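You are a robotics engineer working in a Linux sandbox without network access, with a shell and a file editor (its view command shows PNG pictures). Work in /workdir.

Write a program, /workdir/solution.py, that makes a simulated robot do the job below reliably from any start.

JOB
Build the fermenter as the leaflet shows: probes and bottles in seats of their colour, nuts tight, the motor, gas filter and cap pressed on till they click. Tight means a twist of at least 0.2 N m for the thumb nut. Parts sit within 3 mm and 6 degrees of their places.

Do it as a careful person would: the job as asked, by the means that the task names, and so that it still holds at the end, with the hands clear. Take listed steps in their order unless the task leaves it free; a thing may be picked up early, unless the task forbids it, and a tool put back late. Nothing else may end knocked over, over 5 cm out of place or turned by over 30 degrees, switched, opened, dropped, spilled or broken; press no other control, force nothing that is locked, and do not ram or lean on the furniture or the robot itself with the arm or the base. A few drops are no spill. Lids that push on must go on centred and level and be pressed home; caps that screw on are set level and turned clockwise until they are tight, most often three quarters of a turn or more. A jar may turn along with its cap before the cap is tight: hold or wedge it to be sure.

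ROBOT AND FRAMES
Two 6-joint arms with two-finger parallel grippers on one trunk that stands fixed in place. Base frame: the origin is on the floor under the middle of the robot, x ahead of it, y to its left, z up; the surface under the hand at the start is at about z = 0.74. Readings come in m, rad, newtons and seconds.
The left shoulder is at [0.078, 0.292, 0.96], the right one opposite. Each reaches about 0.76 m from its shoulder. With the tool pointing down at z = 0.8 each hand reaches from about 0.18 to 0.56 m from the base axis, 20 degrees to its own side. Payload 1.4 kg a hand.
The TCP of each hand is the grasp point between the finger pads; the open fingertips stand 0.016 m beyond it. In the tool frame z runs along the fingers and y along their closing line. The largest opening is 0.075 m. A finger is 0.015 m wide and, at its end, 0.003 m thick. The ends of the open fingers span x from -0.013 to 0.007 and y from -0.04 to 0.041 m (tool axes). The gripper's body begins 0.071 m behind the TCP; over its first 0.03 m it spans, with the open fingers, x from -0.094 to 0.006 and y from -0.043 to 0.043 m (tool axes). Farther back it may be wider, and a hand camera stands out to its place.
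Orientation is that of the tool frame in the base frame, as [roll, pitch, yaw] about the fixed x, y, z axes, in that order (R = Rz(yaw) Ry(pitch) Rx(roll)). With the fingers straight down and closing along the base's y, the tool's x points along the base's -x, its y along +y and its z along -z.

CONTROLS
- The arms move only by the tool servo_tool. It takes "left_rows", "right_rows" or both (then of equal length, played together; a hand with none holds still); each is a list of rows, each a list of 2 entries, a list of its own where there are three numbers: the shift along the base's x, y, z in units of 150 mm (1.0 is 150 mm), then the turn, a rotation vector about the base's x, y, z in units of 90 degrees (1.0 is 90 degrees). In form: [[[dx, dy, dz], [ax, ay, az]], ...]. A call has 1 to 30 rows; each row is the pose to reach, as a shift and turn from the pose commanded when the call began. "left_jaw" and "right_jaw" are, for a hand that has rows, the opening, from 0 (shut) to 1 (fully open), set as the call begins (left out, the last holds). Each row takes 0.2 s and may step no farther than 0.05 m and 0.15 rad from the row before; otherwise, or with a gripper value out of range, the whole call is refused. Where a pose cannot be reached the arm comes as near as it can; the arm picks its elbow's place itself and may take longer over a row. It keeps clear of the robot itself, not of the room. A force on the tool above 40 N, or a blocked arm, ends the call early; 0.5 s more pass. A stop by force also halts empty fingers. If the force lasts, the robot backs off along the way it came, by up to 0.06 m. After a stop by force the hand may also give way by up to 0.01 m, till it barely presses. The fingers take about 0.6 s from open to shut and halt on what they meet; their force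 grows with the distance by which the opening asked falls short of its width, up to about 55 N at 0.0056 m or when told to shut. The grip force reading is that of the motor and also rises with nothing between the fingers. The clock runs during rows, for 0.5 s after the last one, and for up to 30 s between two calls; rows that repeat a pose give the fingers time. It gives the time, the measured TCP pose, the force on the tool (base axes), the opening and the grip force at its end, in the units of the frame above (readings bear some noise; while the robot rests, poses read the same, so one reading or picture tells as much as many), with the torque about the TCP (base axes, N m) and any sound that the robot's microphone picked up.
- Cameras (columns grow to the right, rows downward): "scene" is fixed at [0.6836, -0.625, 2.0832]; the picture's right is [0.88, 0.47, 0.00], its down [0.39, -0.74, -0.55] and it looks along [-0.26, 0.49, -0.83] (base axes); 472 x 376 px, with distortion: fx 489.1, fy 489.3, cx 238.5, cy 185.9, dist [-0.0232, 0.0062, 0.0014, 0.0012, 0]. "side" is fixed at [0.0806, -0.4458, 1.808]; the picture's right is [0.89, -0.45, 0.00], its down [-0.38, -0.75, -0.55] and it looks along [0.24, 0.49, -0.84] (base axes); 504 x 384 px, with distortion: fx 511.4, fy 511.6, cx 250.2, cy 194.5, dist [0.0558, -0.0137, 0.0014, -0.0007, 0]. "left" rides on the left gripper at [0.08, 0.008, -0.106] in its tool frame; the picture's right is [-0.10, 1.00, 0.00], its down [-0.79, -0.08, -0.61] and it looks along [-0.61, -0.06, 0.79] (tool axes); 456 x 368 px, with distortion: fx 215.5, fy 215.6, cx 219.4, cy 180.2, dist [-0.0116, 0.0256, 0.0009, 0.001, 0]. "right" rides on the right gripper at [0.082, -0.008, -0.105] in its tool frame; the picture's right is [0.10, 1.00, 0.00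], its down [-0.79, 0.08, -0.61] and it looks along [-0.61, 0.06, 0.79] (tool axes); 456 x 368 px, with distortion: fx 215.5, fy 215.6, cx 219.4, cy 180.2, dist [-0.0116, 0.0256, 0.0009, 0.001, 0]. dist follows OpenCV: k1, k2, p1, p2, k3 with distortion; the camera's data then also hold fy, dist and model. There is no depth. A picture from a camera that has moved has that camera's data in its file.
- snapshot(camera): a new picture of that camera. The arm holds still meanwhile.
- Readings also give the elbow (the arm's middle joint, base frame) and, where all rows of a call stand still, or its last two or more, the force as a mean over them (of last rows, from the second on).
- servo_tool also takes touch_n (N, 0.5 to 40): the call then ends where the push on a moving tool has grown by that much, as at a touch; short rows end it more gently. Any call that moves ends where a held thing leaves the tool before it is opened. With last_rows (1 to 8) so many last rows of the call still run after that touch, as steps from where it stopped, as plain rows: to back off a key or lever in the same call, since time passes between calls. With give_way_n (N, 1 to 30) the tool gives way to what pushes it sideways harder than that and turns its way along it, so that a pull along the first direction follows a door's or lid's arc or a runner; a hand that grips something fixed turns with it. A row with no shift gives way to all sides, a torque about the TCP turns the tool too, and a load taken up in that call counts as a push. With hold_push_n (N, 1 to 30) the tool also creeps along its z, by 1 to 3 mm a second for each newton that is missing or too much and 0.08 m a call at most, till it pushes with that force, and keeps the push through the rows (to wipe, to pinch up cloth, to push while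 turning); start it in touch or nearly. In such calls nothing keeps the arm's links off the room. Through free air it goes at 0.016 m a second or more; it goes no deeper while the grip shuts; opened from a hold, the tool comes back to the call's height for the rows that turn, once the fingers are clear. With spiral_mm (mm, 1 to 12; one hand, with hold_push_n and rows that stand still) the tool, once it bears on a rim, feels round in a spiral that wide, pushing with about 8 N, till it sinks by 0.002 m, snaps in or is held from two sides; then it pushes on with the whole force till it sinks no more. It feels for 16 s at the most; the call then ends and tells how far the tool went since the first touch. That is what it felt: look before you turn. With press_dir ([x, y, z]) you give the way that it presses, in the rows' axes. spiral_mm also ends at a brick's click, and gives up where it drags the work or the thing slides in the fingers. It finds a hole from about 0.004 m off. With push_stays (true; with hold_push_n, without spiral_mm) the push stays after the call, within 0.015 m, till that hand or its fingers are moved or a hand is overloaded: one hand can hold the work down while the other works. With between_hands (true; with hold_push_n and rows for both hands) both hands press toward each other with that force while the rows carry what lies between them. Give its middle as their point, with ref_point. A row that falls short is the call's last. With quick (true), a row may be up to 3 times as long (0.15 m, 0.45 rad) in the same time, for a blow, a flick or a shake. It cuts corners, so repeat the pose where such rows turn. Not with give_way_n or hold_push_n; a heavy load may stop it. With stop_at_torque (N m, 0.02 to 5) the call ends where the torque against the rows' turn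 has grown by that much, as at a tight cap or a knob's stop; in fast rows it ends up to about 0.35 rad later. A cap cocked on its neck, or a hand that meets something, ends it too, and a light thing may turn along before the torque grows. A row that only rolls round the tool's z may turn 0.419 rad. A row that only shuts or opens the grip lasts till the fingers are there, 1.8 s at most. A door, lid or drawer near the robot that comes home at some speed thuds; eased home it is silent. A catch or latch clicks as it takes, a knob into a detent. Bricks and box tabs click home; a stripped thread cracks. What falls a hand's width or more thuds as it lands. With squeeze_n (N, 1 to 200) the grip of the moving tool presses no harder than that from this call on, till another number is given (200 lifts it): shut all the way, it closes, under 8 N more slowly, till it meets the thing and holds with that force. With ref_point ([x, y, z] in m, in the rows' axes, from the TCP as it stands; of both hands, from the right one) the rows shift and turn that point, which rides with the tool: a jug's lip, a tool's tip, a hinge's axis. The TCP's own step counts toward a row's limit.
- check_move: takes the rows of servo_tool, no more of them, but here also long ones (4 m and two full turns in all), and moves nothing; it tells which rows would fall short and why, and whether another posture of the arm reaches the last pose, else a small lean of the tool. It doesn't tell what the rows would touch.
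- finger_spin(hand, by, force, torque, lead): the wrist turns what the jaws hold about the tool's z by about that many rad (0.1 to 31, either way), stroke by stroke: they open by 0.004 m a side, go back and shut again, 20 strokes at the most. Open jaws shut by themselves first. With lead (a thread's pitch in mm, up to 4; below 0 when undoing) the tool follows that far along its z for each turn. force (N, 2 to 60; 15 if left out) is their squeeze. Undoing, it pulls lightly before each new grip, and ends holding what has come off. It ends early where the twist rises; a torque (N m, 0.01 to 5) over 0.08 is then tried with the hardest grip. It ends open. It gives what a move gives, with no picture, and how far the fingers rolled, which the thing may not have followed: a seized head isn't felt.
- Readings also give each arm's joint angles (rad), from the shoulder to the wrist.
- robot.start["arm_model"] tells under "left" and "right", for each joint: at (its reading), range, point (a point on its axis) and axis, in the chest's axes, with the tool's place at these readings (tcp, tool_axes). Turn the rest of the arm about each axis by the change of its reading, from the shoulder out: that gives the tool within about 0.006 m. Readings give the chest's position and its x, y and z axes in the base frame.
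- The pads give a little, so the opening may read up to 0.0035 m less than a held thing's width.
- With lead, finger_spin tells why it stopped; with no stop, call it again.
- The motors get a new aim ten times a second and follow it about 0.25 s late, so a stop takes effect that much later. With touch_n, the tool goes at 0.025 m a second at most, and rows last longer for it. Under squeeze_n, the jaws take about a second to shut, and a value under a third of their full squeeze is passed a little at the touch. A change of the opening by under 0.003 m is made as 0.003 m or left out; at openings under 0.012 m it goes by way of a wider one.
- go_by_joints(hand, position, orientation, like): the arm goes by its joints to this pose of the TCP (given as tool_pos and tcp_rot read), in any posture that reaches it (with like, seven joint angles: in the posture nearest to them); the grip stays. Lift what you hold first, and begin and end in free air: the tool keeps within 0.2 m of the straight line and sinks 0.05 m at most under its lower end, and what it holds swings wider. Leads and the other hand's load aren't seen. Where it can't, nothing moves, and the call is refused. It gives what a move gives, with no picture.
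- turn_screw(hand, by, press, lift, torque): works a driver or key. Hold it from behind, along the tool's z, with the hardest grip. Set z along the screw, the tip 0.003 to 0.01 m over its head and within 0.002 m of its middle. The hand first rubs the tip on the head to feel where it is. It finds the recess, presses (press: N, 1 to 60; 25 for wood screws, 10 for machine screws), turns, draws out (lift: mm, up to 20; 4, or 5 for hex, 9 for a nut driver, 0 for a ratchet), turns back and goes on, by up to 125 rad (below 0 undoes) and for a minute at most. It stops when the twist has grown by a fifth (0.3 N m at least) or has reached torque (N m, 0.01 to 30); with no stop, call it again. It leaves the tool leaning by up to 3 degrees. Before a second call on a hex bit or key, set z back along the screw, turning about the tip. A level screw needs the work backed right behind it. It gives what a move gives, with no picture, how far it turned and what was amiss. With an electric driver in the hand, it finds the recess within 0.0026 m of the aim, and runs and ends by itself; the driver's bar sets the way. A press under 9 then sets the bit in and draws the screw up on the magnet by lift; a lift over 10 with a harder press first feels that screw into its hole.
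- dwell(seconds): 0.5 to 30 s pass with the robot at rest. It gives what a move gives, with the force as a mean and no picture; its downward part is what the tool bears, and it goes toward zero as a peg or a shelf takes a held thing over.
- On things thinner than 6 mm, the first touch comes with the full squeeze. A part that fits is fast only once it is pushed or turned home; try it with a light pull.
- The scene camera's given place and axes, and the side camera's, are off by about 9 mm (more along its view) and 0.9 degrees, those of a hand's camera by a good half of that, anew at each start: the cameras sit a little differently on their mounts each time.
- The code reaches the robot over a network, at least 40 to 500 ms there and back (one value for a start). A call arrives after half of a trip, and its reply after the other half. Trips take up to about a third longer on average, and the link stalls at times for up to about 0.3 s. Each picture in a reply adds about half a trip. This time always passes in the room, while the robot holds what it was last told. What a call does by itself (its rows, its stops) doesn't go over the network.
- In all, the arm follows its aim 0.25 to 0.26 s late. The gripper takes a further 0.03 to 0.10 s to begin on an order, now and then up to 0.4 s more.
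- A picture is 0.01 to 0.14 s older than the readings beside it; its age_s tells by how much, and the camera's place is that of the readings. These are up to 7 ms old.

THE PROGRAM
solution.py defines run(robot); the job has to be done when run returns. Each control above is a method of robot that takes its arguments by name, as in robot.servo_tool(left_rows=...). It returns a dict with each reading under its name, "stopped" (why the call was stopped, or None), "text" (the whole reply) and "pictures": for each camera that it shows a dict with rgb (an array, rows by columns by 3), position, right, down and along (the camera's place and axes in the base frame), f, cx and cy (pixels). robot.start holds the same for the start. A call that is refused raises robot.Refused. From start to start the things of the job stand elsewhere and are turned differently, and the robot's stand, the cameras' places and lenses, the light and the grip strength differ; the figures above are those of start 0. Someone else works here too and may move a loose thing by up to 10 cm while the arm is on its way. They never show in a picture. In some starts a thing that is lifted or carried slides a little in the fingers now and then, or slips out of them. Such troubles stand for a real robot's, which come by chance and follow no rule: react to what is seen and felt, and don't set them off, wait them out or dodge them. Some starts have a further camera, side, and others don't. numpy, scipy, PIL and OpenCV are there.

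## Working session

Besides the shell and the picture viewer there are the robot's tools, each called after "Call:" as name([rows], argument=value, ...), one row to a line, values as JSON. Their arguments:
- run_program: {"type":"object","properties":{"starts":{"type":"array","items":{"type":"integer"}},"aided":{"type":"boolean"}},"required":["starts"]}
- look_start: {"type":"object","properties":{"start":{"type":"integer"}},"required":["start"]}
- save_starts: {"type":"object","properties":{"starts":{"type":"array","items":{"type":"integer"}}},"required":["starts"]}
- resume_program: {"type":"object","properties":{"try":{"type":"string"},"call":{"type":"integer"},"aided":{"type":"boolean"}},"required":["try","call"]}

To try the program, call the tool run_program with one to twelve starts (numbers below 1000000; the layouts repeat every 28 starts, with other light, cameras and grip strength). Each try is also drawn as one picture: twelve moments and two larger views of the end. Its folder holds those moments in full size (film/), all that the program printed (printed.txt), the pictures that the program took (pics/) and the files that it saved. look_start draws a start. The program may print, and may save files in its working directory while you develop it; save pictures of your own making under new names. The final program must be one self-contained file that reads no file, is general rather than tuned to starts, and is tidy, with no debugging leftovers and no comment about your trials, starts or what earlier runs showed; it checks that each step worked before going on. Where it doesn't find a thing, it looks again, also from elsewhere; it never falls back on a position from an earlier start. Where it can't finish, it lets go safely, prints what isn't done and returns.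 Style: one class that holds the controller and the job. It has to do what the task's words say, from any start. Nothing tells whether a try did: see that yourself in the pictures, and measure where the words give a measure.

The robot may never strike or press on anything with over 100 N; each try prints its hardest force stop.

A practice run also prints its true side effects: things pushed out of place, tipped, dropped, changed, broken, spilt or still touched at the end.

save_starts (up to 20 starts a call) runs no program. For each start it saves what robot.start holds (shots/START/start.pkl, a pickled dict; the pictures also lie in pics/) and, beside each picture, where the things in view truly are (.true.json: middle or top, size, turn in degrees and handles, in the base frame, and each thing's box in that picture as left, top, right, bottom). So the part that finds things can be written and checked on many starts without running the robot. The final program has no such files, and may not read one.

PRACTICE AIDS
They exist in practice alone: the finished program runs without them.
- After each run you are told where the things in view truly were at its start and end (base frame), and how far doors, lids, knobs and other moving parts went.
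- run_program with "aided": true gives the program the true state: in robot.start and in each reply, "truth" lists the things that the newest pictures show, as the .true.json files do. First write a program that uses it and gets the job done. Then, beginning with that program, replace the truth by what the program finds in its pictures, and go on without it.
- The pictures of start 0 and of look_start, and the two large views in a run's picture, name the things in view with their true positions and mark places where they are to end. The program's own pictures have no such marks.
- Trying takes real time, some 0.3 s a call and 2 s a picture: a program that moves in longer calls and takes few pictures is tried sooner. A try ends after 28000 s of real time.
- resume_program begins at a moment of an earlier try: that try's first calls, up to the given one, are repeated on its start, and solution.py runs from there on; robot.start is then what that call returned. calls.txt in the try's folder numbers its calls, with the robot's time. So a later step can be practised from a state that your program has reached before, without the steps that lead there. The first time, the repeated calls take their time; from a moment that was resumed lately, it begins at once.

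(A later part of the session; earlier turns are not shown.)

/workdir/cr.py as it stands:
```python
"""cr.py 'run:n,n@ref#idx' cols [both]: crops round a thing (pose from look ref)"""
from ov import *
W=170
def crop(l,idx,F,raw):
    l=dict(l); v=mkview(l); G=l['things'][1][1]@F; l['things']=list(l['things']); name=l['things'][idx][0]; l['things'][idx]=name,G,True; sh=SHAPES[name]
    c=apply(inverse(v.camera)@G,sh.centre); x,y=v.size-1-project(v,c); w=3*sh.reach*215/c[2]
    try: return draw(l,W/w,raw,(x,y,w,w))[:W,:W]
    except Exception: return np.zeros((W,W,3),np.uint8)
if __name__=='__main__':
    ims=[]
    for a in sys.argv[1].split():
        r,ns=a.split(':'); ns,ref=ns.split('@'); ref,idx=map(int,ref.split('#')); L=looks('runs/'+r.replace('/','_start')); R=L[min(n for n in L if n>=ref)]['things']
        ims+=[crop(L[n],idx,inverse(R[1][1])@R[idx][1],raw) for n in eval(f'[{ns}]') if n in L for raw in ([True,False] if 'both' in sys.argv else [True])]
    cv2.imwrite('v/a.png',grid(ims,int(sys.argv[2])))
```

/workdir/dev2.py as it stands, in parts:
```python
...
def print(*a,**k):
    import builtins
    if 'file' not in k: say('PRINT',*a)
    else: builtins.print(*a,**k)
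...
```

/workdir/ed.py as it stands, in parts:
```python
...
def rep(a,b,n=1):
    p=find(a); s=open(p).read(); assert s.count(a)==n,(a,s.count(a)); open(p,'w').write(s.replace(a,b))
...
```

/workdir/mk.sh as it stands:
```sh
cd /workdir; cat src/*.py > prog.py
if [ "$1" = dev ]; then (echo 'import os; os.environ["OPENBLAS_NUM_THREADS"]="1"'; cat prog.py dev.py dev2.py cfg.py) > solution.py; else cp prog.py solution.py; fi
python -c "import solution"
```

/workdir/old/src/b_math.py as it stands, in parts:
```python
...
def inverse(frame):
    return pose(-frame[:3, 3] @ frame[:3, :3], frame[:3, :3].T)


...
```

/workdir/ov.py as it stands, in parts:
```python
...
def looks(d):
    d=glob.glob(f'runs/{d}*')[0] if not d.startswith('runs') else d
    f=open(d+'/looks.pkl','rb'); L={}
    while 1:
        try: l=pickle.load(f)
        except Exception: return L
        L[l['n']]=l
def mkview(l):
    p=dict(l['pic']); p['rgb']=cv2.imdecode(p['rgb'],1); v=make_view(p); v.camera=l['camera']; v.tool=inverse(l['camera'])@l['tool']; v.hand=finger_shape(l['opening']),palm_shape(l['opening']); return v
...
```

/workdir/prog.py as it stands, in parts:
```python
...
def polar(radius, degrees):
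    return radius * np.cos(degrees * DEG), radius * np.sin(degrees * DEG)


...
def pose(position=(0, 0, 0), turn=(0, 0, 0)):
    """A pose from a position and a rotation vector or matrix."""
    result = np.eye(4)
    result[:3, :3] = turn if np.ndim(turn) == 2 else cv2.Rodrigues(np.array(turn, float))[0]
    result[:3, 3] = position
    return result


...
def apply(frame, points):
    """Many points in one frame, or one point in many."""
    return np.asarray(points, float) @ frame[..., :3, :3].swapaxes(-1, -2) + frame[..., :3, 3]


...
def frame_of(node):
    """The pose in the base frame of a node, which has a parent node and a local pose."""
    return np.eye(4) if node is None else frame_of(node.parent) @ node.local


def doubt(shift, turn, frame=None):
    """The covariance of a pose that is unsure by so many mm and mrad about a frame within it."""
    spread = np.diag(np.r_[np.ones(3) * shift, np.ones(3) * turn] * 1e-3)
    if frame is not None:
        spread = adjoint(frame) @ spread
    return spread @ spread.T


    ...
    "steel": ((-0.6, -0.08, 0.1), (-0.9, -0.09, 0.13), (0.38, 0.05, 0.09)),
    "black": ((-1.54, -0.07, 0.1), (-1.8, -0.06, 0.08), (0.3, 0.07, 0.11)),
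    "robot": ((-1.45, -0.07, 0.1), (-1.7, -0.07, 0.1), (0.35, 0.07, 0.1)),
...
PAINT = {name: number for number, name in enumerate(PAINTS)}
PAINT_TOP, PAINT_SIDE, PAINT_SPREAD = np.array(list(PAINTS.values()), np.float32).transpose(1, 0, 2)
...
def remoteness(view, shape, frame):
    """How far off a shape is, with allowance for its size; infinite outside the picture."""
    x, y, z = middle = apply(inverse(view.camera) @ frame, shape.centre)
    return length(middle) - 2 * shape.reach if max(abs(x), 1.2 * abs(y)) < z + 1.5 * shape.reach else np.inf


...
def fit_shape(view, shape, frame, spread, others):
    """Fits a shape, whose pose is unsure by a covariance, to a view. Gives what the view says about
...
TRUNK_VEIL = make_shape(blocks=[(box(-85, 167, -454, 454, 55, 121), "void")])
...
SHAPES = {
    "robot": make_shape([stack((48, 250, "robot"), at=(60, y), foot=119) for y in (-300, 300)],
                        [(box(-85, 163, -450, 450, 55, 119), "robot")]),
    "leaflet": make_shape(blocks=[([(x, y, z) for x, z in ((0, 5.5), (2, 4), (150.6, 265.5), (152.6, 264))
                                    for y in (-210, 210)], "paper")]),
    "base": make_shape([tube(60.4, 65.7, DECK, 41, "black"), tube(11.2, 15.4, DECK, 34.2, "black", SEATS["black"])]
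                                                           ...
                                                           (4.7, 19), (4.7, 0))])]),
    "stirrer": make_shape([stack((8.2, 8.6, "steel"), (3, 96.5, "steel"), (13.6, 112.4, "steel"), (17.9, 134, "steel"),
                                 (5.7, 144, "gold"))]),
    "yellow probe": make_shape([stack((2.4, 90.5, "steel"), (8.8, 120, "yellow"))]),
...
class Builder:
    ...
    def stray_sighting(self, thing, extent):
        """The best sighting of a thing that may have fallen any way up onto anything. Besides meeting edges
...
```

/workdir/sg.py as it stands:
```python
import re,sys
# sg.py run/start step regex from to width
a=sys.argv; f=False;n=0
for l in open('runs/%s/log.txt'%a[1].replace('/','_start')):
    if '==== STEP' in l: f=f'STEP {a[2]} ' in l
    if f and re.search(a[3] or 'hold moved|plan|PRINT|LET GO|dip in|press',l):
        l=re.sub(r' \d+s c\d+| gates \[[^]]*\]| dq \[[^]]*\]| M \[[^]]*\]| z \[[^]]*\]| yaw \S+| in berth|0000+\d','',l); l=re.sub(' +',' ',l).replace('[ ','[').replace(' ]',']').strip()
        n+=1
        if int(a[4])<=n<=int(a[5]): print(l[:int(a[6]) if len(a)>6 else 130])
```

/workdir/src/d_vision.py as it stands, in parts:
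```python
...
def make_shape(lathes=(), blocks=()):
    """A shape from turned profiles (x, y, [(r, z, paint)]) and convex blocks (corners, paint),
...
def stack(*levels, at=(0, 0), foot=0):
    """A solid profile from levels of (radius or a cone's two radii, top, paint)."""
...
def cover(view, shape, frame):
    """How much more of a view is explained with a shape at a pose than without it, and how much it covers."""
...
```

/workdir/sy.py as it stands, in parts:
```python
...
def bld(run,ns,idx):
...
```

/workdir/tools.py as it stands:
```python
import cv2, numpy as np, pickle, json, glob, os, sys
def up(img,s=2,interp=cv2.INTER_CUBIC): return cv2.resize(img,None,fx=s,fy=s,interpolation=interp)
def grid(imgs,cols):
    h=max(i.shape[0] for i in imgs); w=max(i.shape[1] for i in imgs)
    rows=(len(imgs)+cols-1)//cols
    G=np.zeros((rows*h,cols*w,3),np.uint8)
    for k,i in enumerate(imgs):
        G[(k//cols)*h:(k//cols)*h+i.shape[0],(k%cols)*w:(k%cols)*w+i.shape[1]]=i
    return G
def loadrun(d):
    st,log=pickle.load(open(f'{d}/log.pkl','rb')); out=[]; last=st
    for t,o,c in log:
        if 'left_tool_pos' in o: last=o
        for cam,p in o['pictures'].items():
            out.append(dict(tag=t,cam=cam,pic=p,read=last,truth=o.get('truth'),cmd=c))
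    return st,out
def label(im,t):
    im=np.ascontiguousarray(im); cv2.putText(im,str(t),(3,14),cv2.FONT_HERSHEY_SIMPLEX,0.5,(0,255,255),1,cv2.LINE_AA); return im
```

```bash
cd /workdir && cat mv.py; cat sy.py; grep -n "looks\|D.lf" dev.py dev2.py | cut -c1-260; nproc
```

```text
"""mv.py 'run:n,n run:n' cols scale [raw|both] [crop]"""
from ov import *
ims=[]; s=float(sys.argv[3]); crop=[eval(a) for a in sys.argv[4:] if ',' in a]
for a in sys.argv[1].split():
    r,ns=a.split(':'); r=r.replace('/','_start'); L=looks('runs/'+r)
    for n in eval(f'[{ns}]'):
        for raw in ([True,False] if 'both' in sys.argv else ['raw' in sys.argv]): ims.append(draw(L[n],s,raw,crop and crop[0]))
cv2.imwrite('v/a.png',grid(ims,int(sys.argv[2])))
"""offline builder at a look range: sy.bld(run, ns, idx)"""
from ov import *
import time,re,prog
from sl import TRUE
np.set_printoptions(precision=1,suppress=True,linewidth=200); cv2.setNumThreads(1)
_L={}
def bld(run,ns,idx):
    d='runs/'+run.replace('/','_start')
    if d not in _L: _L.clear(); _L[d]=looks(d)
    L=_L[d]; ns=[n for n in ns if n in L]
    b=Builder(Record(Refused=KeyError,start=pickle.load(open(f'shots/{int(run.split("/")[1])%28}/start.pkl','rb'))))
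    last=L[ns[-1]]['things']; B=last[1][1]
    for t,(n,f,k) in zip(b.things,last): t.local,t.known=f.copy(),k
    t=b.things[idx]; t.known=False; T=[]
    for n in ns:
        l=L[n]; v=mkview(l); v.camera=B@inverse(l['things'][1][1])@v.camera; v.n=n; b.keep(v); expect(v,b.scene(v))
        T+=[x for x in l['truth'] or [] if x['name']==TRUE.get(t.name)]
    from lay import truth
    B0=np.array([x for x in truth(int(run.split('/')[1])%28) if 'yellow' in x['name']][0]['centre'])+(-.10025,.24835,-.09)
    T=[(apply(B,np.array(x['centre'])-B0),x['tilt']) for x in T]
    T=[x for x in T if all(length(x[0]-apply(frame_of(o),o.shape.centre))>.01 for o in b.parts if o.known and o.name==t.name)]
    return b,t,T[-1] if T else None,L
def searches(run):
    L=open('runs/'+run.replace('/','_start')+'/log.txt').read().split('\n'); out=[]; cur=None
    for l in L:
        m=re.match(r'\[\d+ p(\d+)',l)
        if ' SEARCH ' in l: cur=[l.split('SEARCH ')[1],int(m[1])+1,[]]
        elif cur and 'INSPECTED' in l: cur[2].append(int(m[1]))
        elif cur and (' FOUND ' in l or 'PRINT' in l): out.append((cur[0],cur[1],int(m[1]),cur[2],'FOUND' in l)); cur=None
    return out
if __name__=='__main__':
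    for r in sys.argv[1:]: print(r,[(s[0][:6],*s[1:3],int(s[4])) for s in searches(r)][:14])
dev.py:43:        pickle.dump(dict(n=D.pics,call=D.calls,arm=arm.name,pic=p,camera=frame_of(arm.camera),tool=frame_of(arm.tool),opening=arm.opening,joints=arm.joints,held=arm.held and s.things.index(arm.held),things=[(t.name,frame_of(t),t.known) for t in s.thi
dev.py:57:    D.log=open('log.txt','w'); D.lf=open('looks.pkl','wb'); D.cf=open('calls.pkl','wb')
2
```

```bash
cd /workdir && cat ov.py | head -30; cat > t9.py <<'E'
import os; os.environ["OPENBLAS_NUM_THREADS"]="1"
from ov import *
import prog,glob,collections
np.set_printoptions(precision=2,suppress=True,linewidth=200)
cases=[]; rng=np.random.default_rng(0)
for d in sorted(glob.glob('runs/026_*')):
    L=looks(d); cnt=collections.Counter()
    for n in rng.permutation(list(L)):
        l=L[n]; v=None
        if n>130: continue
        for i,(name,f,k) in enumerate(l['things']):
            if k and name in('stirrer','condenser','cage','head','black tube') and cnt[name]<(14 if name=='stirrer' else 6):
                v=v or mkview(l)
                if remoteness(v,SHAPES[name],f)<.25:
                    oth=[(SHAPES[a],b) for j,(a,b,c) in enumerate(l['things']) if c and j!=i]+[(TRUNK_VEIL,l['things'][0][1])]+[(s,v.camera@v.tool) for s in v.hand]
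                    if fit_shape(v,SHAPES[name],f,doubt(1,4),oth).evidence>20:
                        cnt[name]+=1; cases.append((d,n,name,v,f,oth,pose((*polar(.06,rng.uniform(0,360)),0))@f))
def test(tag):
    R=collections.defaultdict(list)
    for d,n,name,v,f,oth,g in cases:
        R[name].append((fit_shape(v,SHAPES[name],f,doubt(1,4),oth).support,fit_shape(v,SHAPES[name],g,doubt(5,30),oth).support))
    print(tag); 
    for k,r in R.items(): r=np.array(r); print(f'   {k:11}',len(r),np.percentile(r[:,0],[3,10,50]),np.percentile(r[:,1],[50,90,98]))
S=PAINT['steel']
test('now')
for side,sp in [((-.9,-.11,.17),(.38,.05,.09)),((-.9,-.12,.2),(.38,.05,.09)),((-.9,-.11,.17),(.45,.07,.13))]:
    prog.PAINT_SIDE[S]=side; prog.PAINT_SPREAD[S]=sp; test((side,sp))
E
time python t9.py
```

```text
"""ov.py run 'idx list' cols scale [crop cx,cy,w,h in flipped px] [raw]"""
import sys,pickle,glob
from prog import *
from tools import up,grid,label
def looks(d):
    d=glob.glob(f'runs/{d}*')[0] if not d.startswith('runs') else d
    f=open(d+'/looks.pkl','rb'); L={}
    while 1:
        try: l=pickle.load(f)
        except Exception: return L
        L[l['n']]=l
def mkview(l):
    p=dict(l['pic']); p['rgb']=cv2.imdecode(p['rgb'],1); v=make_view(p); v.camera=l['camera']; v.tool=inverse(l['camera'])@l['tool']; v.hand=finger_shape(l['opening']),palm_shape(l['opening']); return v
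def draw(l,s,raw=False,crop=None):
    v=mkview(l); im=np.ascontiguousarray(up((v.rgb[...,::-1]*300).clip(0,255).astype(np.uint8),s))
    sc=[(SHAPES[n],f) for n,f,k in l['things'] if k]+[(h,l['tool']) for h in v.hand]
    if not raw:
        for i,(sh,f) in enumerate(sc):
            e=visible_edges(v,sh,f,sc[:i]+sc[i+1:])
            for x,y in (e.pixels+.5)*s-.5: cv2.circle(im,(round(x),round(y)),1 if s>2.5 else 0,(0,255,0) if i<len(sc)-2 else (255,0,255),-1)
    im=im[::-1,::-1]
    if crop: x,y,w,h=crop; im=im[int(max(0,y-h/2)*s):int((y+h/2)*s),int(max(0,x-w/2)*s):int((x+w/2)*s)]
    return label(im,l['n'])
if __name__=='__main__':
    L=looks(sys.argv[1]); s=float(sys.argv[4]); crop=[eval(a) for a in sys.argv[5:] if ',' in a]
    cv2.imwrite('v/a.png',grid([draw(L[i],s,'raw' in sys.argv,crop and crop[0]) for i in eval(sys.argv[2]) if i in L],int(sys.argv[3])))
now
   stirrer     142 [0.34 0.41 0.62] [0.06 0.22 0.38]
   head        71 [0.53 0.66 0.81] [0.04 0.12 0.27]
   condenser   61 [0.52 0.57 0.69] [0.06 0.18 0.29]
   black tube  59 [0.54 0.58 0.71] [0.05 0.17 0.31]
   cage        69 [0.09 0.15 0.48] [0.1  0.2  0.31]
((-0.9, -0.11, 0.17), (0.38, 0.05, 0.09))
   stirrer     142 [0.38 0.44 0.64] [0.06 0.19 0.37]
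   head        71 [0.41 0.66 0.79] [0.04 0.11 0.26]
   condenser   61 [0.44 0.54 0.64] [0.05 0.17 0.27]
   black tube  59 [0.49 0.57 0.68] [0.05 0.17 0.26]
   cage        69 [0.07 0.12 0.48] [0.09 0.2  0.3 ]
((-0.9, -0.12, 0.2), (0.38, 0.05, 0.09))
   stirrer     142 [0.4  0.46 0.63] [0.07 0.19 0.39]
   head        71 [0.32 0.62 0.77] [0.04 0.1  0.26]
   condenser   61 [0.42 0.52 0.62] [0.06 0.15 0.25]
   black tube  59 [0.46 0.54 0.67] [0.05 0.16 0.33]
   cage        69 [0.09 0.11 0.48] [0.1  0.18 0.3 ]
((-0.9, -0.11, 0.17), (0.45, 0.07, 0.13))
   stirrer     142 [0.39 0.46 0.66] [0.07 0.21 0.37]
   head        71 [0.45 0.68 0.8 ] [0.03 0.1  0.27]
   condenser   61 [0.46 0.55 0.66] [0.05 0.18 0.26]
   black tube  59 [0.51 0.57 0.71] [0.05 0.16 0.31]
   cage        69 [0.09 0.13 0.47] [0.1  0.2  0.29]
real	3m52.118s
user	3m44.480s
sys	0m8.434s
```

```bash
cd /workdir && cat ed.py && python - <<'E'
from ed import *
rep('''    "black": ((-1.54''','''    "chrome": ((-0.6, -0.08, 0.1), (-0.9, -0.12, 0.19), (0.42, 0.06, 0.11)),
    "black": ((-1.54''')
rep('''    "stirrer": make_shape([stack((8.2, 8.6, "steel"), (3, 96.5, "steel"), (13.6, 112.4, "steel"), (17.9, 134, "steel"),
                                 (5.7, 144, "gold"))]),''','''    "stirrer": make_shape([stack((8.2, 8.6, "chrome"), (3, 96.5, "chrome"), (13.6, 112.4, "chrome"),
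                                 (17.9, 134, "chrome"), (5.7, 144, "gold"))]),''')
E
./mk.sh; grep -n "def cover" -A22 src/d_vision.py; grep -n "def expect" -A26 src/d_vision.py; cat > t8.py <<'E'
from sy import *
import __main__
b,t,T,L=bld('026/107',[104,105,106],11)
t.parent=b.base; t.local=inverse(frame_of(b.base))@t.local
print(T)
w=b.weigh
def weigh(th,*a):
    s=w(th,*a)
    if s.score>.28: print(round(s.score,2),round(s.trust),apply(s.frame,th.shape.centre)*1e3,s.frame[2,2].round(2),np.sum([cover(v,th.shape,s.frame) for v in b.views],0))
    return s
b.weigh=weigh
s=b.stray_sighting(t,.015); print(s.score,s.frame[:3,3]*1e3)
E
python t8.py
```

```text
import re,glob
def find(key):
    r=[p for p in sorted(glob.glob('/workdir/src/*.py')) if key in open(p).read()]
    assert len(r)==1,(key,r); return r[0]
def rep(a,b,n=1):
    p=find(a); s=open(p).read(); assert s.count(a)==n,(a,s.count(a)); open(p,'w').write(s.replace(a,b))
def span(name,ind):
    key=f'\n{ind}def {name}('; p=find(key); s=open(p).read(); a=s.index(key)+1
    m=re.search(r'\n\n+'+(' {0,4}' if ind else '')+r'\S',s[a:]); b=a+m.start()+1 if m else len(s)
    return p,s,a,b
def put(code,after=None):
    """replace (or insert after) functions"""
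    code=code.strip('\n'); ind='    ' if code.startswith(' ') else ''
    for part in re.split(r'\n\n+(?='+ind+'def )',code):
        name=re.match(r'\s*def (\w+)',part).group(1)
        try: p,s,a,b=span(name,ind); s=s[:a]+part+'\n'+s[b:]
        except AssertionError: p,s,a,b=span(after,ind); s=s[:b]+('\n' if ind else '\n\n')+part+'\n'+s[b:]
        open(p,'w').write(s); after=name
def cut(name,ind='    '):
    p,s,a,b=span(name,ind); open(p,'w').write(s[:a].rstrip('\n')+'\n'+s[b:])
417:def cover(view, shape, frame):
418-    """How much more of a view is explained with a shape at a pose than without it, and how much it covers."""
419-    patch = np.mgrid[-1.3:1.3:70j, -1.3:1.3:70j, 0:1].reshape(3, -1).T
420-    patch = apply(inverse(view.camera) @ frame, shape.centre) + shape.reach * patch
421-    rays = patch / patch[:, 2:].clip(0.01)
422-    depth, paints, _, owner = cast([(shape, frame)], view.camera, rays)
423-    y, x, shown = pixels_showing(view, rays * depth[:, None])
424-    gains = (resemblance(view.colour[y, x], paints) - view.explained[y, x])[shown & (owner == 0)]
425-    return gains.sum(), len(gains)
426-
427-
428-def stray_poses(views, shape, attitudes, relief, middle, extent, random):
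429-    """Poses around a point, on top of anything and at any lean, that put a shape's paints where some views show
430-    them unexpectedly. A crowd of random poses is jiggled, and thinned out with some left in every region."""
431-    points, paints = paint_samples(shape, 32)
432-    paints, kinds = np.unique(paints, return_inverse=True)
433-    votes = [np.array([resemblance(view.colour, paint) - view.explained + 0.4 for paint in paints]) for view in views]
434-    feet = np.vstack([points, random.permutation(shape.skin[ConvexHull(shape.skin).vertices])[:32]])
435-
436-    def jiggled(frames, scale):
437-        sizes = scale * random.uniform(0, 1, (2, len(frames), 1)) * random.normal(size=(2, len(frames), 3))
438-        pivots, moves = random.choice(points, len(frames)), np.tile(np.eye(4), (len(frames), 1, 1))
439-        turns = Rotation.from_rotvec(sizes[0] / shape.reach)
401:def expect(view, scene):
402-    """Notes for each pixel of a view how far off the known scene is, and how well that explains its colour."""
403-    grid = np.mgrid[0.5:view.size[0]:2, 0.5:view.size[1]:2]
404-    depth, paints = (cv2.resize(np.float32(layer).reshape(grid.shape[1:]).T, tuple(view.size), interpolation=0)
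405-                     for layer in cast(scene, view.camera, pixel_rays(view, grid.reshape(2, -1).T))[:2])
406-    shifted = (np.roll(paints.astype(int), shift, (0, 1)) for shift in itertools.product((-1, 1), (-1, 1)))
407-    view.depth, view.explained = depth, np.max([resemblance(view.colour, layer) for layer in shifted], 0)
408-
409-
410-def pixels_showing(view, seen):
411-    """The picture indices of points in a camera's frame, and whether the known scene leaves them in sight."""
412-    pixels = project(view, seen)
413-    x, y = np.moveaxis(np.clip(pixels + 0.5, 0, view.size - 1).astype(int), -1, 0)
414-    return y, x, in_picture(view, pixels) & (seen[..., 2] < view.depth[y, x] + 2 * MM)
415-
416-
417-def cover(view, shape, frame):
418-    """How much more of a view is explained with a shape at a pose than without it, and how much it covers."""
419-    patch = np.mgrid[-1.3:1.3:70j, -1.3:1.3:70j, 0:1].reshape(3, -1).T
420-    patch = apply(inverse(view.camera) @ frame, shape.centre) + shape.reach * patch
421-    rays = patch / patch[:, 2:].clip(0.01)
422-    depth, paints, _, owner = cast([(shape, frame)], view.camera, rays)
423-    y, x, shown = pixels_showing(view, rays * depth[:, None])
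424-    gains = (resemblance(view.colour[y, x], paints) - view.explained[y, x])[shown & (owner == 0)]
425-    return gains.sum(), len(gains)
426-
427-
(array([ 0.4, -0.4,  0.8]), 0)
0.43 44 [ 430.6 -415.6  811.1] 1.0 [137. 625.]
0.44 44 [ 430.6 -415.7  811.1] 1.0 [139.6 627. ]
0.44 45 [ 430.8 -415.2  811.4] 1.0 [134.5 622. ]
0.44 44 [ 430.6 -415.8  811.1] 1.0 [139.6 622. ]
0.43 44 [ 429.3 -413.8  812. ] 1.0 [132.8 623. ]
0.4599765914696481 [ 430.3 -415.1  739.1]
```

```bash
cd /workdir && grep "locate nut" runs/026_start108/log.txt | cut -c1-150; grep -n "STEP [456] " runs/026_start98/log.txt; python sg.py 026/98 6 "" 0 30 150;  python sg.py 026/98 6 "plan|PRINT|LET GO|RECOV" 0 40 150
```

```text
[31 p13 78s c31] locate nut True 0.79(0.79)@397,-352,t0 err [1.8 5.6 0.5]
[31 p13 78s c32] locate nut True 0.75(0.75)@429,-288,t0 err [1.7 6.4 0.5]
[31 p13 78s c33] locate nut False 0.00(0.00)@639,-249,t0 0.00(0.00)@633,-234,t0 0.00(0.00)@654,-252,t0 err 
[42 p18 128s c40] locate nut True 0.46(0.46)@655,-263,t86 0.45(0.45)@651,-251,t0 0.44(0.44)@651,-254,t0 err [3.3 8.2 4.2]
[370 p80 821s c110] locate nut True 0.64(0.59)@419,-0,t180 0.64(0.61)@419,-1,t179 0.63(0.60)@419,-2,t175 err [ -7.5 293.6 135.1]
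210:[174 p51 390s c102] ==== STEP 4 nut
289:[254 p65 599s c126] ==== STEP 5 nut
333:[306 p72 723s c130] ==== STEP 6 nut
[306 p72] plan nut left cost 15.3 [204.1 -48.7 767.8] tilt 17 hd 35 0.045 home
[315 p74] hold moved [0.2 0. 0.6][11. 10.7 15.3] TRUE [-128.7 -137.3 37.] tilt 0 est [-127. -134.7 39.7]
[318 p75] hold moved [-0.1 -0.1 -0.2][-1.4 14.4 -2.5] TRUE [-25.7 -70.3 170.] tilt 46 est [-28. -72.4 169.1]
[319 p75] dip [-1.6 2.1 12.3] axis [7.3 -9.1] want 6.3 op 27.5 F [1. 1.5 0.3]
[321 p76] hold moved [0. -0. -0.][-0.2 0.6 -0.7] TRUE [-25.7 -72.3 162.] tilt 46 est [-27.4 -74.4 162.]
[326 p76] dip [0.8 1.6 7.5] axis [-11.5 -25.2] want 13.0 op 27.5 F [-0.7 1.2 2.8]
[327 p76] dip [1.2 0.5 12.8] axis [-16.6 -9.8] want -8.5 op 27.5 F [0. -1.6 -2.2]
[329 p77] hold moved [-0. -0.1 -0.1][-2.3 4.6 -3.7] TRUE [-24.7 -72.3 161.] tilt 47 est [-26.6 -73.9 161.1]
[334 p77] dip [0.8 1.9 7.2] axis [-18. -33.1] want 10.9 op 27.5 F [-1.5 1. 4.8]
[335 p77] dip [1.3 0.8 11.6] axis [-23.5 -21.] want -8.5 op 27.5 F [0.5 -0.4 -1.6]
[341 p77] dip [0.2 1.8 7.2] axis [-22. -46.5] want 9.4 op 27.5 F [-1.1 2.5 4.1]
[342 p77] dip [0.6 0.3 12.9] axis [-28.1 -28.8] want -8.5 op 27.5 F [0.2 -1.7 -1.1]
[344 p78] hold moved [0.1 -0. -0.][-0.7 -3.1 -1.1] TRUE [-24.7 -73.3 162.] tilt 48 est [-26.6 -74.7 161.4]
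[345 p78] dip [1.1 1. 7.3] axis [-26.7 -45.5] want 10.6 op 27.5 F [-0.8 1.6 3.]
[346 p78] dip [1.5 -0.2 12.4] axis [-32.2 -29.] want -8.5 op 27.5 F [0.1 -0.6 -1.9]
[349 p78] dip [1.5 1.6 7.2] axis [-34.1 -65.4] want 10.9 op 27.5 F [-2.3 2. 3.3]
[352 p78] dip [-0. 2.1 7.4] axis [1.4 -51.9] want 15.2 op 27.5 F [-0.1 2.5 1.9]
[353 p78] dip [0.3 0.7 12.] axis [-2.3 -38.5] want -8.5 op 27.5 F [0.6 0. -2.4]
[355 p79] hold moved [0. 0. -0.1][-0.4 2.2 -0.3] TRUE [-23.7 -74.3 162.] tilt 48 est [-25.5 -76. 161.7]
[357 p79] dip [1.8 0.8 7.6] axis [-15.1 -58.2] want 11.6 op 27.5 F [-2.7 1.6 3.]
[358 p79] dip [2. -0.3 12.] axis [-19.2 -43.2] want -8.5 op 27.5 F [0.3 -1.1 -1.6]
[361 p79] dip [0.6 2.1 7.5] axis [-6.5 -69.8] want 9.1 op 27.5 F [-2.4 1.7 4.4]
[363 p79] dip [-1.1 -1.6 13.1] axis [2.7 -6.2] want 2.8 op 27.5 F [0.5 0.9 0.7]
[367 p79] dip [1.5 1.3 7.8] axis [-16.3 -50.2] want 14.3 op 27.5 F [-0.6 1.9 3.1]
[368 p79] dip [1.8 -0.3 13.7] axis [-20.9 -33.5] want -8.5 op 27.5 F [0.2 -2.6 -1.2]
[369 p80] hold moved [-0. -0. -0.1][-1.5 2.3 -2.2] TRUE [-22.7 -72.3 165.] tilt 49 est [-25.2 -73.9 164.4]
[370 p80] dip [2.2 1.4 7.6] axis [-29.6 -67.1] want 13.6 op 27.5 F [-2. -0.2 3.7]
[374 p80] dip [-0.5 2.5 7.4] axis [-1.8 -51.3] want 16.0 op 27.5 F [-2.3 2.2 3.5]
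[375 p80] dip [-0.1 1.3 11.9] axis [-6. -39.9] want -8.5 op 27.5 F [-1.1 -2. -0.9]
[383 p80] dip [3.1 -0.3 7.7] axis [-28. -53.3] want 10.4 op 27.5 F [0.1 0.8 2.5]
[306 p72] plan nut left cost 15.3 [204.1 -48.7 767.8] tilt 17 hd 35 0.045 home
[383 p80] PRINT nut: it would not go in
[384 p81] RECOVERED True TRUE [-21.7 -72.3 160.] tilt 50 est [-23.9 -74.3 159.4]
[384 p81] plan nut left cost 3.5 held None home
[454 p87] PRINT nut: it would not go in
[466 p90] LET GO nut True [-2.1 3. -2.3] axis [-0.4 -7.] TRUE [-22.7 179.7 9.] tilt 0 est [-21.6 181.9 12.8]
[466 p90] RECOVERED True TRUE [-22.7 179.7 9.] tilt 0 est [-21.6 181.9 12.8]
[466 p90] plan nut right cost 4.7 [301. 272. 760.2] tilt 43 hd 55 0.045 home
[470 p91] PRINT nut: it is not where it was
[473 p92] RECOVERED True TRUE [-22.7 179.7 9.] tilt 0 est [-21. 181.9 12.]
[473 p92] plan nut right cost 6.2 [301.5 271.9 759.3] tilt 43 hd 55 0.045 home
[476 p93] PRINT nut: it is not where it was
[481 p95] RECOVERED True TRUE [-22.7 179.7 9.] tilt 0 est [-21.2 181.7 12.1]
[481 p95] plan nut right cost 4.8 [301.4 271.8 759.5] tilt 43 hd 55 0.045 home
[483 p96] PRINT nut: it is not where it was
[486 p97] RECOVERED True TRUE [-22.7 179.7 9.] tilt 0 est [-21.2 181.6 12.4]
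[486 p97] plan nut right cost 6.3 [303.4 273.4 756.9] tilt 42 hd 57 0.036 home
[488 p98] PRINT nut: it is not where it was
[493 p100] RECOVERED True TRUE [-22.7 179.7 9.] tilt 0 est [-21.1 181.5 12.3]
[493 p100] plan nut left cost 8.0 [302.2 271.8 760.8] tilt 34 hd 66 0.036 home
[596 p109] PRINT nut: it would not go in
[608 p112] LET GO nut False [-1. 1.6 0.] axis [0. 0.] TRUE [-114.7 -179.4 12.] tilt 55 est [-116.4 -183.4 9.5]
[608 p112] RECOVERED False TRUE [-114.7 -179.4 12.] tilt 55 est [-116.4 -183.4 9.5]
[621 p116] plan nut right cost 4.8 [219.4 -81.7 760.1] tilt 20 hd -12 0.045 home
[648 p121] LET GO nut True [0.6 0.5 0.7] axis [-13.1 -4.4] TRUE [-26.7 -73.3 151.] tilt 0 est [-26.2 -72.8 151.6]
```

```bash
cd /workdir && python sg.py 026/98 6 "look" 0 8 150; python cr.py "026/98:74,75,77,80#10" 4 both; grep -n '"nut"' -A3 src/e_parts.py | head -5
```

```text
[310 p73] look l base:0.77/86/0.8 rack:0.51/23/0.3 nut:0.60/28/4.8 vial:0.73/25/0.4
[315 p74] look l base:0.75/59/0.9 rack:0.60/21/0.2 nut:0.60/40/0.7 vial:0.32/8/0.8
[318 p75] look l base:0.78/133/0.7 rack:0.76/161/0.3 ring:0.05/4/0.0 head:0.82/213/0.4 nut:0.69/35/0.1 nut:0.72/39/0.2 nut:0.60/47/0.2 stirre:0.54/47/
[321 p76] look l base:0.76/141/0.3 rack:0.83/160/0.4 ring:0.15/5/0.1 head:0.83/219/0.2 nut:0.74/37/0.1 nut:0.73/40/0.2 nut:0.55/46/0.1 stirre:0.51/43/
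[329 p77] look l base:0.76/140/0.3 rack:0.81/161/0.3 ring:0.13/5/0.1 head:0.83/220/0.2 nut:0.77/37/0.0 nut:0.71/40/0.1 nut:0.55/46/0.1 stirre:0.52/44/
[344 p78] look l base:0.77/141/0.2 rack:0.82/158/0.2 ring:0.16/4/0.1 head:0.83/218/0.2 nut:0.75/36/0.1 nut:0.73/39/0.0 nut:0.57/47/0.0 stirre:0.57/45/
[355 p79] look l base:0.77/139/0.5 rack:0.82/159/0.3 ring:0.18/4/0.1 head:0.84/223/0.2 nut:0.74/36/0.1 nut:0.75/38/0.2 nut:0.55/47/0.1 stirre:0.53/44/
[369 p80] look l base:0.78/133/0.1 rack:0.80/156/0.2 ring:0.23/3/0.2 head:0.84/218/0.2 nut:0.76/35/0.0 nut:0.74/38/0.0 nut:0.54/47/0.2 stirre:0.58/48/
127:    "nut": make_shape([(0, 0, [(r, z, "gold") for r, z in ((4.7, 0), (8.5, 0), (8.5, 8.5), (13.2, 8.5), (13.2, 19),
128-                                                           (4.7, 19), (4.7, 0))])]),
129-    "stirrer": make_shape([stack((8.2, 8.6, "chrome"), (3, 96.5, "chrome"), (13.6, 112.4, "chrome"),
130-                                 (17.9, 134, "chrome"), (5.7, 144, "gold"))]),
--Traceback (most recent call last):
  File "/workdir/cr.py", line 12, in <module>
    r,ns=a.split(':'); ns,ref=ns.split('@'); ref,idx=map(int,ref.split('#')); L=looks('runs/'+r.replace('/','_start')); R=L[min(n for n in L if n>=ref)]['things']
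                       ^^^^^^
ValueError: not enough values to unpack (expected 2, got 1)
```

View /workdir/v/a.png

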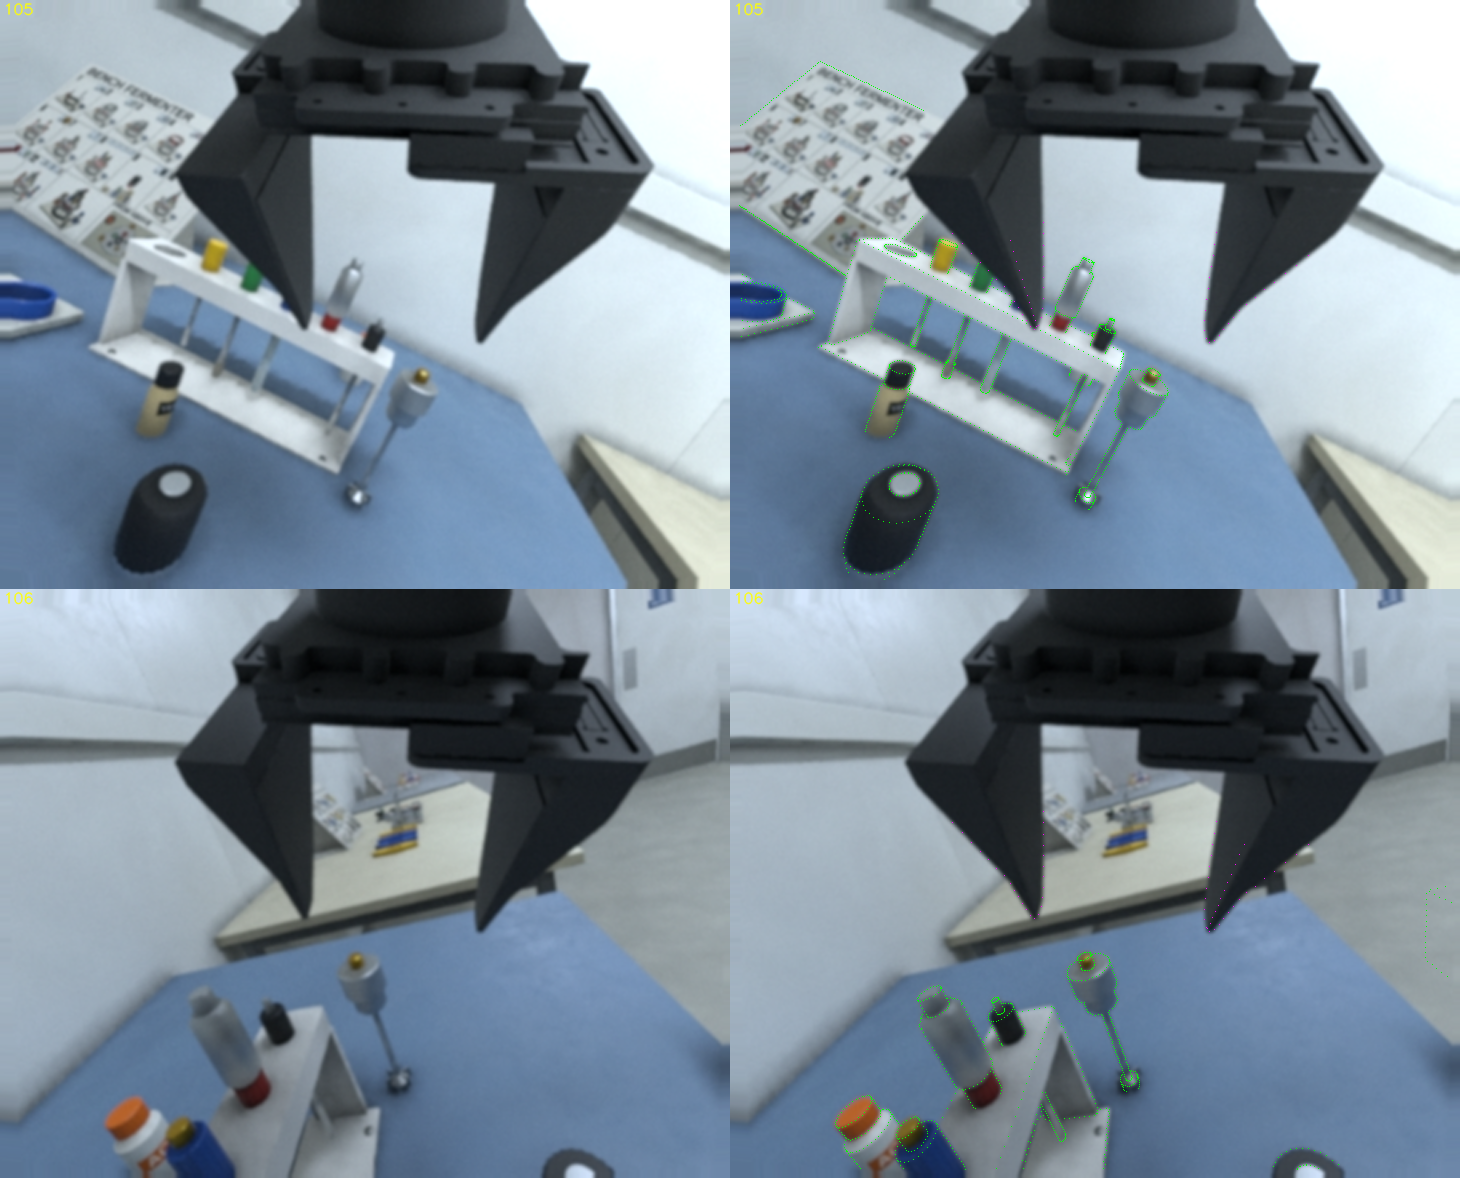

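```bash
cd /workdir && python mv.py "026/98:74,75,80" 6 2.6 both 236,215,90,100
```

```text
(no output)
```

View /workdir/v/a.png

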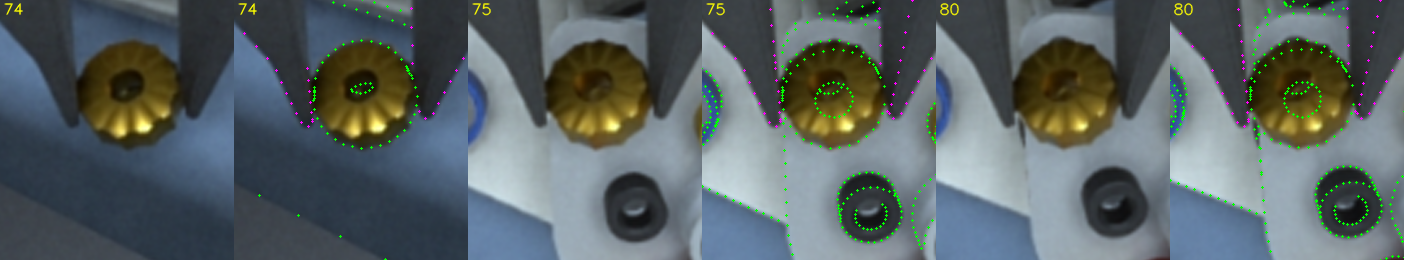

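```bash
cd /workdir && grep "locate nut True" runs/026_start98/log.txt | head -3| cut -c1-150; python sy.py 026/109; python sg.py 026/109 6 "locate|SEARCH|INJECT|PRINT|INSPECTED" 0 24 150; python - <<'E'
from ov import *
L=looks('runs/026_start109')
for n,l in L.items():
    T=[x for x in l['truth'] or [] if x['name']=='thumb nut' and abs(x['centre'][0]-.262)<.01 and abs(x['centre'][1]-.143)<.01]
    if T: print(n,T[0]['centre'],T[0]['tilt'],T[0].get('box'),end='; ')
E
```

```text
[32 p13 84s c37] locate nut True 0.57(0.57)@324,-104,t0 0.49(0.49)@232,-97,t0 0.48(0.48)@232,-108,t53 err [ 0.3 -1.2  0.5]
[32 p13 84s c42] locate nut True 0.49(0.49)@232,-97,t0 0.48(0.48)@232,-108,t53 0.47(0.47)@232,-97,t0 err [ 0.4 -1.4  0.5]
[196 p56 431s c111] locate nut True 0.81(0.74)@325,-105,t0 0.81(0.75)@325,-105,t0 0.81(0.75)@325,-105,t0 err [ 0.8 -1.6  0.5]
026/109 [('nut', 48, 77, 0), ('nut', 79, 108, 0), ('nut', 110, 109, 0), ('nut', 113, 142, 0), ('nut', 144, 173, 0), ('nut', 175, 174, 0), ('filter', 230, 233, 1)]
[387 p111] INJECT nut 3 35
[390 p111] PRINT nut: injected slip
[393 p112] SEARCH nut
[398 p114] locate nut True 0.69(0.64)@263,142,t0 0.67(0.64)@263,141,t0 0.67(0.64)@263,141,t0 err [11.4 123.6 0.5]
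[398 p114] locate nut False 0.10(0.10)@253,12,t55 0.08(0.08)@262,129,t90 0.07(0.07)@250,15,t55 err
[402 p116] locate nut False 0.55(0.55)@252,140,t92 0.54(0.54)@268,133,t90 0.54(0.54)@261,148,t166 err
[404 p117] locate nut False 0.51(0.51)@257,152,t88 0.51(0.51)@254,139,t53 0.51(0.51)@253,141,t93 err
[414 p122] locate nut False 0.55(0.55)@255,134,t91 0.55(0.55)@271,153,t89 0.55(0.55)@270,134,t90 err
[427 p127] locate nut False 0.30(0.30)@277,132,t90 0.29(0.29)@269,127,t89 0.29(0.29)@276,143,t55 err
[438 p132] locate nut False 0.06(0.06)@259,116,t55 0.05(0.05)@261,123,t0 0.03(0.03)@240,-366,t0 err
[451 p137] locate nut False 0.25(0.25)@324,-338,t55 0.12(0.12)@310,-335,t90 0.05(0.05)@307,-406,t55 err
[462 p142] locate nut False 0.04(0.04)@178,-138,t55 0.02(0.02)@357,-19,t0 0.02(0.02)@165,-476,t90 err
[462 p142] PRINT nut: it is nowhere to be seen
[465 p143] SEARCH nut
[470 p145] locate nut False 0.44(0.44)@251,144,t88 0.40(0.40)@261,157,t82 0.39(0.39)@272,146,t89 err
[474 p147] locate nut False 0.51(0.51)@267,139,t55 0.50(0.50)@253,142,t90 0.50(0.50)@264,137,t68 err
[476 p148] locate nut False 0.46(0.46)@254,146,t93 0.45(0.45)@265,159,t89 0.43(0.43)@259,158,t89 err
[485 p152] locate nut False 0.48(0.48)@260,159,t86 0.47(0.47)@257,138,t91 0.44(0.44)@254,143,t91 err
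[487 p153] locate nut False 0.48(0.48)@274,152,t90 0.48(0.48)@256,139,t91 0.48(0.48)@265,159,t88 err
[499 p158] locate nut False 0.07(0.07)@321,-416,t90 0.01(0.01)@250,15,t55 0.01(0.01)@257,26,t55 err
[510 p163] locate nut False 0.19(0.19)@409,164,t55 0.19(0.19)@420,168,t80 0.18(0.18)@408,160,t55 err
[522 p168] locate nut False 0.08(0.08)@436,144,t90 0.07(0.07)@426,127,t90 0.06(0.06)@439,132,t111 err
[535 p173] locate nut False 0.41(0.41)@267,140,t0 0.41(0.41)@260,137,t91 0.40(0.40)@264,137,t93 err
[535 p173] PRINT nut: it is nowhere to be seen
112 [0.262, 0.143, 0.749] 180 None; 113 [0.262, 0.143, 0.749] 180 None; 114 [0.262, 0.143, 0.749] 180 None; 115 [0.262, 0.143, 0.749] 180 None; 116 [0.262, 0.143, 0.749] 180 None; 117 [0.262, 0.143, 0.749] 180 None; 118 [0.262, 0.143, 0.749] 180 None; 119 [0.262, 0.143, 0.749] 180 None; 120 [0.262, 0.143, 0.749] 180 None; 121 [0.262, 0.143, 0.749] 180 None; 122 [0.262, 0.143, 0.749] 180 None; 123 [0.262, 0.143, 0.749] 180 None; 124 [0.262, 0.143, 0.749] 180 None; 125 [0.262, 0.143, 0.749] 180 None; 126 [0.262, 0.143, 0.749] 180 None; 127 [0.262, 0.143, 0.749] 180 None; 128 [0.262, 0.143, 0.749] 180 None; 129 [0.262, 0.143, 0.749] 180 None; 130 [0.262, 0.143, 0.749] 180 None; 131 [0.262, 0.143, 0.749] 180 None; 132 [0.262, 0.143, 0.749] 180 None; 133 [0.262, 0.143, 0.749] 180 None; 134 [0.262, 0.143, 0.749] 180 None; 135 [0.262, 0.143, 0.749] 180 None; 136 [0.262, 0.143, 0.749] 180 None; 137 [0.262, 0.143, 0.749] 180 None; 138 [0.262, 0.143, 0.749] 180 None; 139 [0.262, 0.143, 0.749] 180 None; 140 [0.262, 0.143, 0.749] 180 None; 141 [0.262, 0.143, 0.749] 180 None; 142 [0.262, 0.143, 0.749] 180 None; 143 [0.262, 0.143, 0.749] 180 None; 144 [0.262, 0.143, 0.749] 180 None; 145 [0.262, 0.143, 0.749] 180 None; 146 [0.262, 0.143, 0.749]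 180 None; 147 [0.262, 0.143, 0.749] 180 None; 148 [0.262, 0.143, 0.749] 180 None; 149 [0.262, 0.143, 0.749] 180 None; 150 [0.262, 0.143, 0.749] 180 None; 151 [0.262, 0.143, 0.749] 180 None; 152 [0.262, 0.143, 0.749] 180 None; 153 [0.262, 0.143, 0.749] 180 None; 154 [0.262, 0.143, 0.749] 180 None; 155 [0.262, 0.143, 0.749] 180 None; 156 [0.262, 0.143, 0.749] 180 None; 157 [0.262, 0.143, 0.749] 180 None; 158 [0.262, 0.143, 0.749] 180 None; 159 [0.262, 0.143, 0.749] 180 None; 160 [0.262, 0.143, 0.749] 180 None; 161 [0.262, 0.143, 0.749] 180 None; 162 [0.262, 0.143, 0.749] 180 None; 163 [0.262, 0.143, 0.749] 180 None; 164 [0.262, 0.143, 0.749] 180 None; 165 [0.262, 0.143, 0.749] 180 None; 166 [0.262, 0.143, 0.749] 180 None; 167 [0.262, 0.143, 0.749] 180 None; 168 [0.262, 0.143, 0.749] 180 None; 169 [0.262, 0.143, 0.749] 180 None; 170 [0.262, 0.143, 0.749] 180 None; 171 [0.262, 0.143, 0.749] 180 None; 172 [0.262, 0.143, 0.749] 180 None; 173 [0.262, 0.143, 0.749] 180 None; 174 [0.262, 0.143, 0.749] 180 None; 175 [0.262, 0.143, 0.749] 180 None; 176 [0.262, 0.143, 0.749] 180 None; 177 [0.262, 0.143, 0.749] 180 None; 178 [0.262, 0.143, 0.749] 180 None; 179 [0.262, 0.143, 0.749] 180 None; 180 [0.262, 0.143, 0.749] 180 None; 181 [0.262, 0.143, 0.749] 180 None; 182 [0.262, 0.143, 0.749] 180 None; 183 [0.262, 0.143, 0.749] 180 None; 184 [0.262, 0.143, 0.749] 180 None; 185 [0.262, 0.143, 0.749] 180 None; 186 [0.262, 0.143, 0.749] 180 None; 187 [0.262, 0.143, 0.749] 180 None; 188 [0.262, 0.143, 0.749] 180 None; 189 [0.262, 0.143, 0.749] 180 None; 190 [0.262, 0.143, 0.749] 180 None; 191 [0.262, 0.143, 0.749] 180 None; 192 [0.262, 0.143, 0.749] 180 None; 193 [0.262, 0.143, 0.749] 180 None; 194 [0.262, 0.143, 0.749] 180 None; 195 [0.262, 0.143, 0.749] 180 None; 196 [0.262, 0.143, 0.749]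 180 None; 197 [0.262, 0.143, 0.749] 180 None; 198 [0.262, 0.143, 0.749] 180 None; 199 [0.262, 0.143, 0.749] 180 None; 200 [0.262, 0.143, 0.749] 180 None; 201 [0.262, 0.143, 0.749] 180 None; 202 [0.262, 0.143, 0.749] 180 None; 203 [0.262, 0.143, 0.749] 180 None; 204 [0.262, 0.143, 0.749] 180 None; 205 [0.262, 0.143, 0.749] 180 None; 206 [0.262, 0.143, 0.749] 180 None; 207 [0.262, 0.143, 0.749] 180 None; 208 [0.262, 0.143, 0.749] 180 None; 209 [0.262, 0.143, 0.749] 180 None; 210 [0.262, 0.143, 0.749] 180 None; 211 [0.262, 0.143, 0.749] 180 None; 212 [0.262, 0.143, 0.749] 180 None; 213 [0.262, 0.143, 0.749] 180 None; 214 [0.262, 0.143, 0.749] 180 None; 215 [0.262, 0.143, 0.749] 180 None; 216 [0.262, 0.143, 0.749] 180 None; 217 [0.262, 0.143, 0.749] 180 None; 218 [0.262, 0.143, 0.749] 180 None; 219 [0.262, 0.143, 0.749] 180 None; 220 [0.262, 0.143, 0.749] 180 None; 221 [0.262, 0.143, 0.749] 180 None; 222 [0.262, 0.143, 0.749] 180 None; 223 [0.262, 0.143, 0.749] 180 None; 224 [0.262, 0.143, 0.749] 180 None; 225 [0.262, 0.143, 0.749] 180 None; 226 [0.262, 0.143, 0.749] 180 None; 227 [0.262, 0.143, 0.749] 180 None; 228 [0.262, 0.143, 0.749] 180 None; 229 [0.262, 0.143, 0.749] 180 None; 230 [0.262, 0.143, 0.749] 180 None; 231 [0.262, 0.143, 0.749] 180 None; 232 [0.262, 0.143, 0.749] 180 None; 233 [0.262, 0.143, 0.749] 180 None; 234 [0.262, 0.143, 0.749] 180 None; 235 [0.262, 0.143, 0.749] 180 None; 236 [0.262, 0.143, 0.749] 180 None; 237 [0.262, 0.143, 0.749] 180 None; 238 [0.262, 0.143, 0.749] 180 None; 239 [0.262, 0.143, 0.749] 180 None; 240 [0.262, 0.143, 0.749] 180 None; 241 [0.262, 0.143, 0.749] 180 None; 242 [0.262, 0.143, 0.749] 180 None; 243 [0.262, 0.143, 0.749] 180 None; 244 [0.262, 0.143, 0.749] 180 None; 245 [0.262, 0.143, 0.749] 180 None; 246 [0.262, 0.143, 0.749]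 180 None; 247 [0.262, 0.143, 0.749] 180 None; 248 [0.262, 0.143, 0.749] 180 None; 249 [0.262, 0.143, 0.749] 180 None; 250 [0.262, 0.143, 0.749] 180 None; 251 [0.262, 0.143, 0.749] 180 None; 252 [0.262, 0.143, 0.749] 180 None; 253 [0.262, 0.143, 0.749] 180 None; 254 [0.262, 0.143, 0.749] 180 None; 255 [0.262, 0.143, 0.749] 180 None; 256 [0.262, 0.143, 0.749] 180 None; 257 [0.262, 0.143, 0.749] 180 None; 258 [0.262, 0.143, 0.749] 180 None; 259 [0.262, 0.143, 0.749] 180 None; 260 [0.262, 0.143, 0.749] 180 None; 261 [0.262, 0.143, 0.749] 180 None; 262 [0.262, 0.143, 0.749] 180 None; 263 [0.262, 0.143, 0.749] 180 None; 264 [0.262, 0.143, 0.749] 180 None; 265 [0.262, 0.143, 0.749] 180 None; 
```

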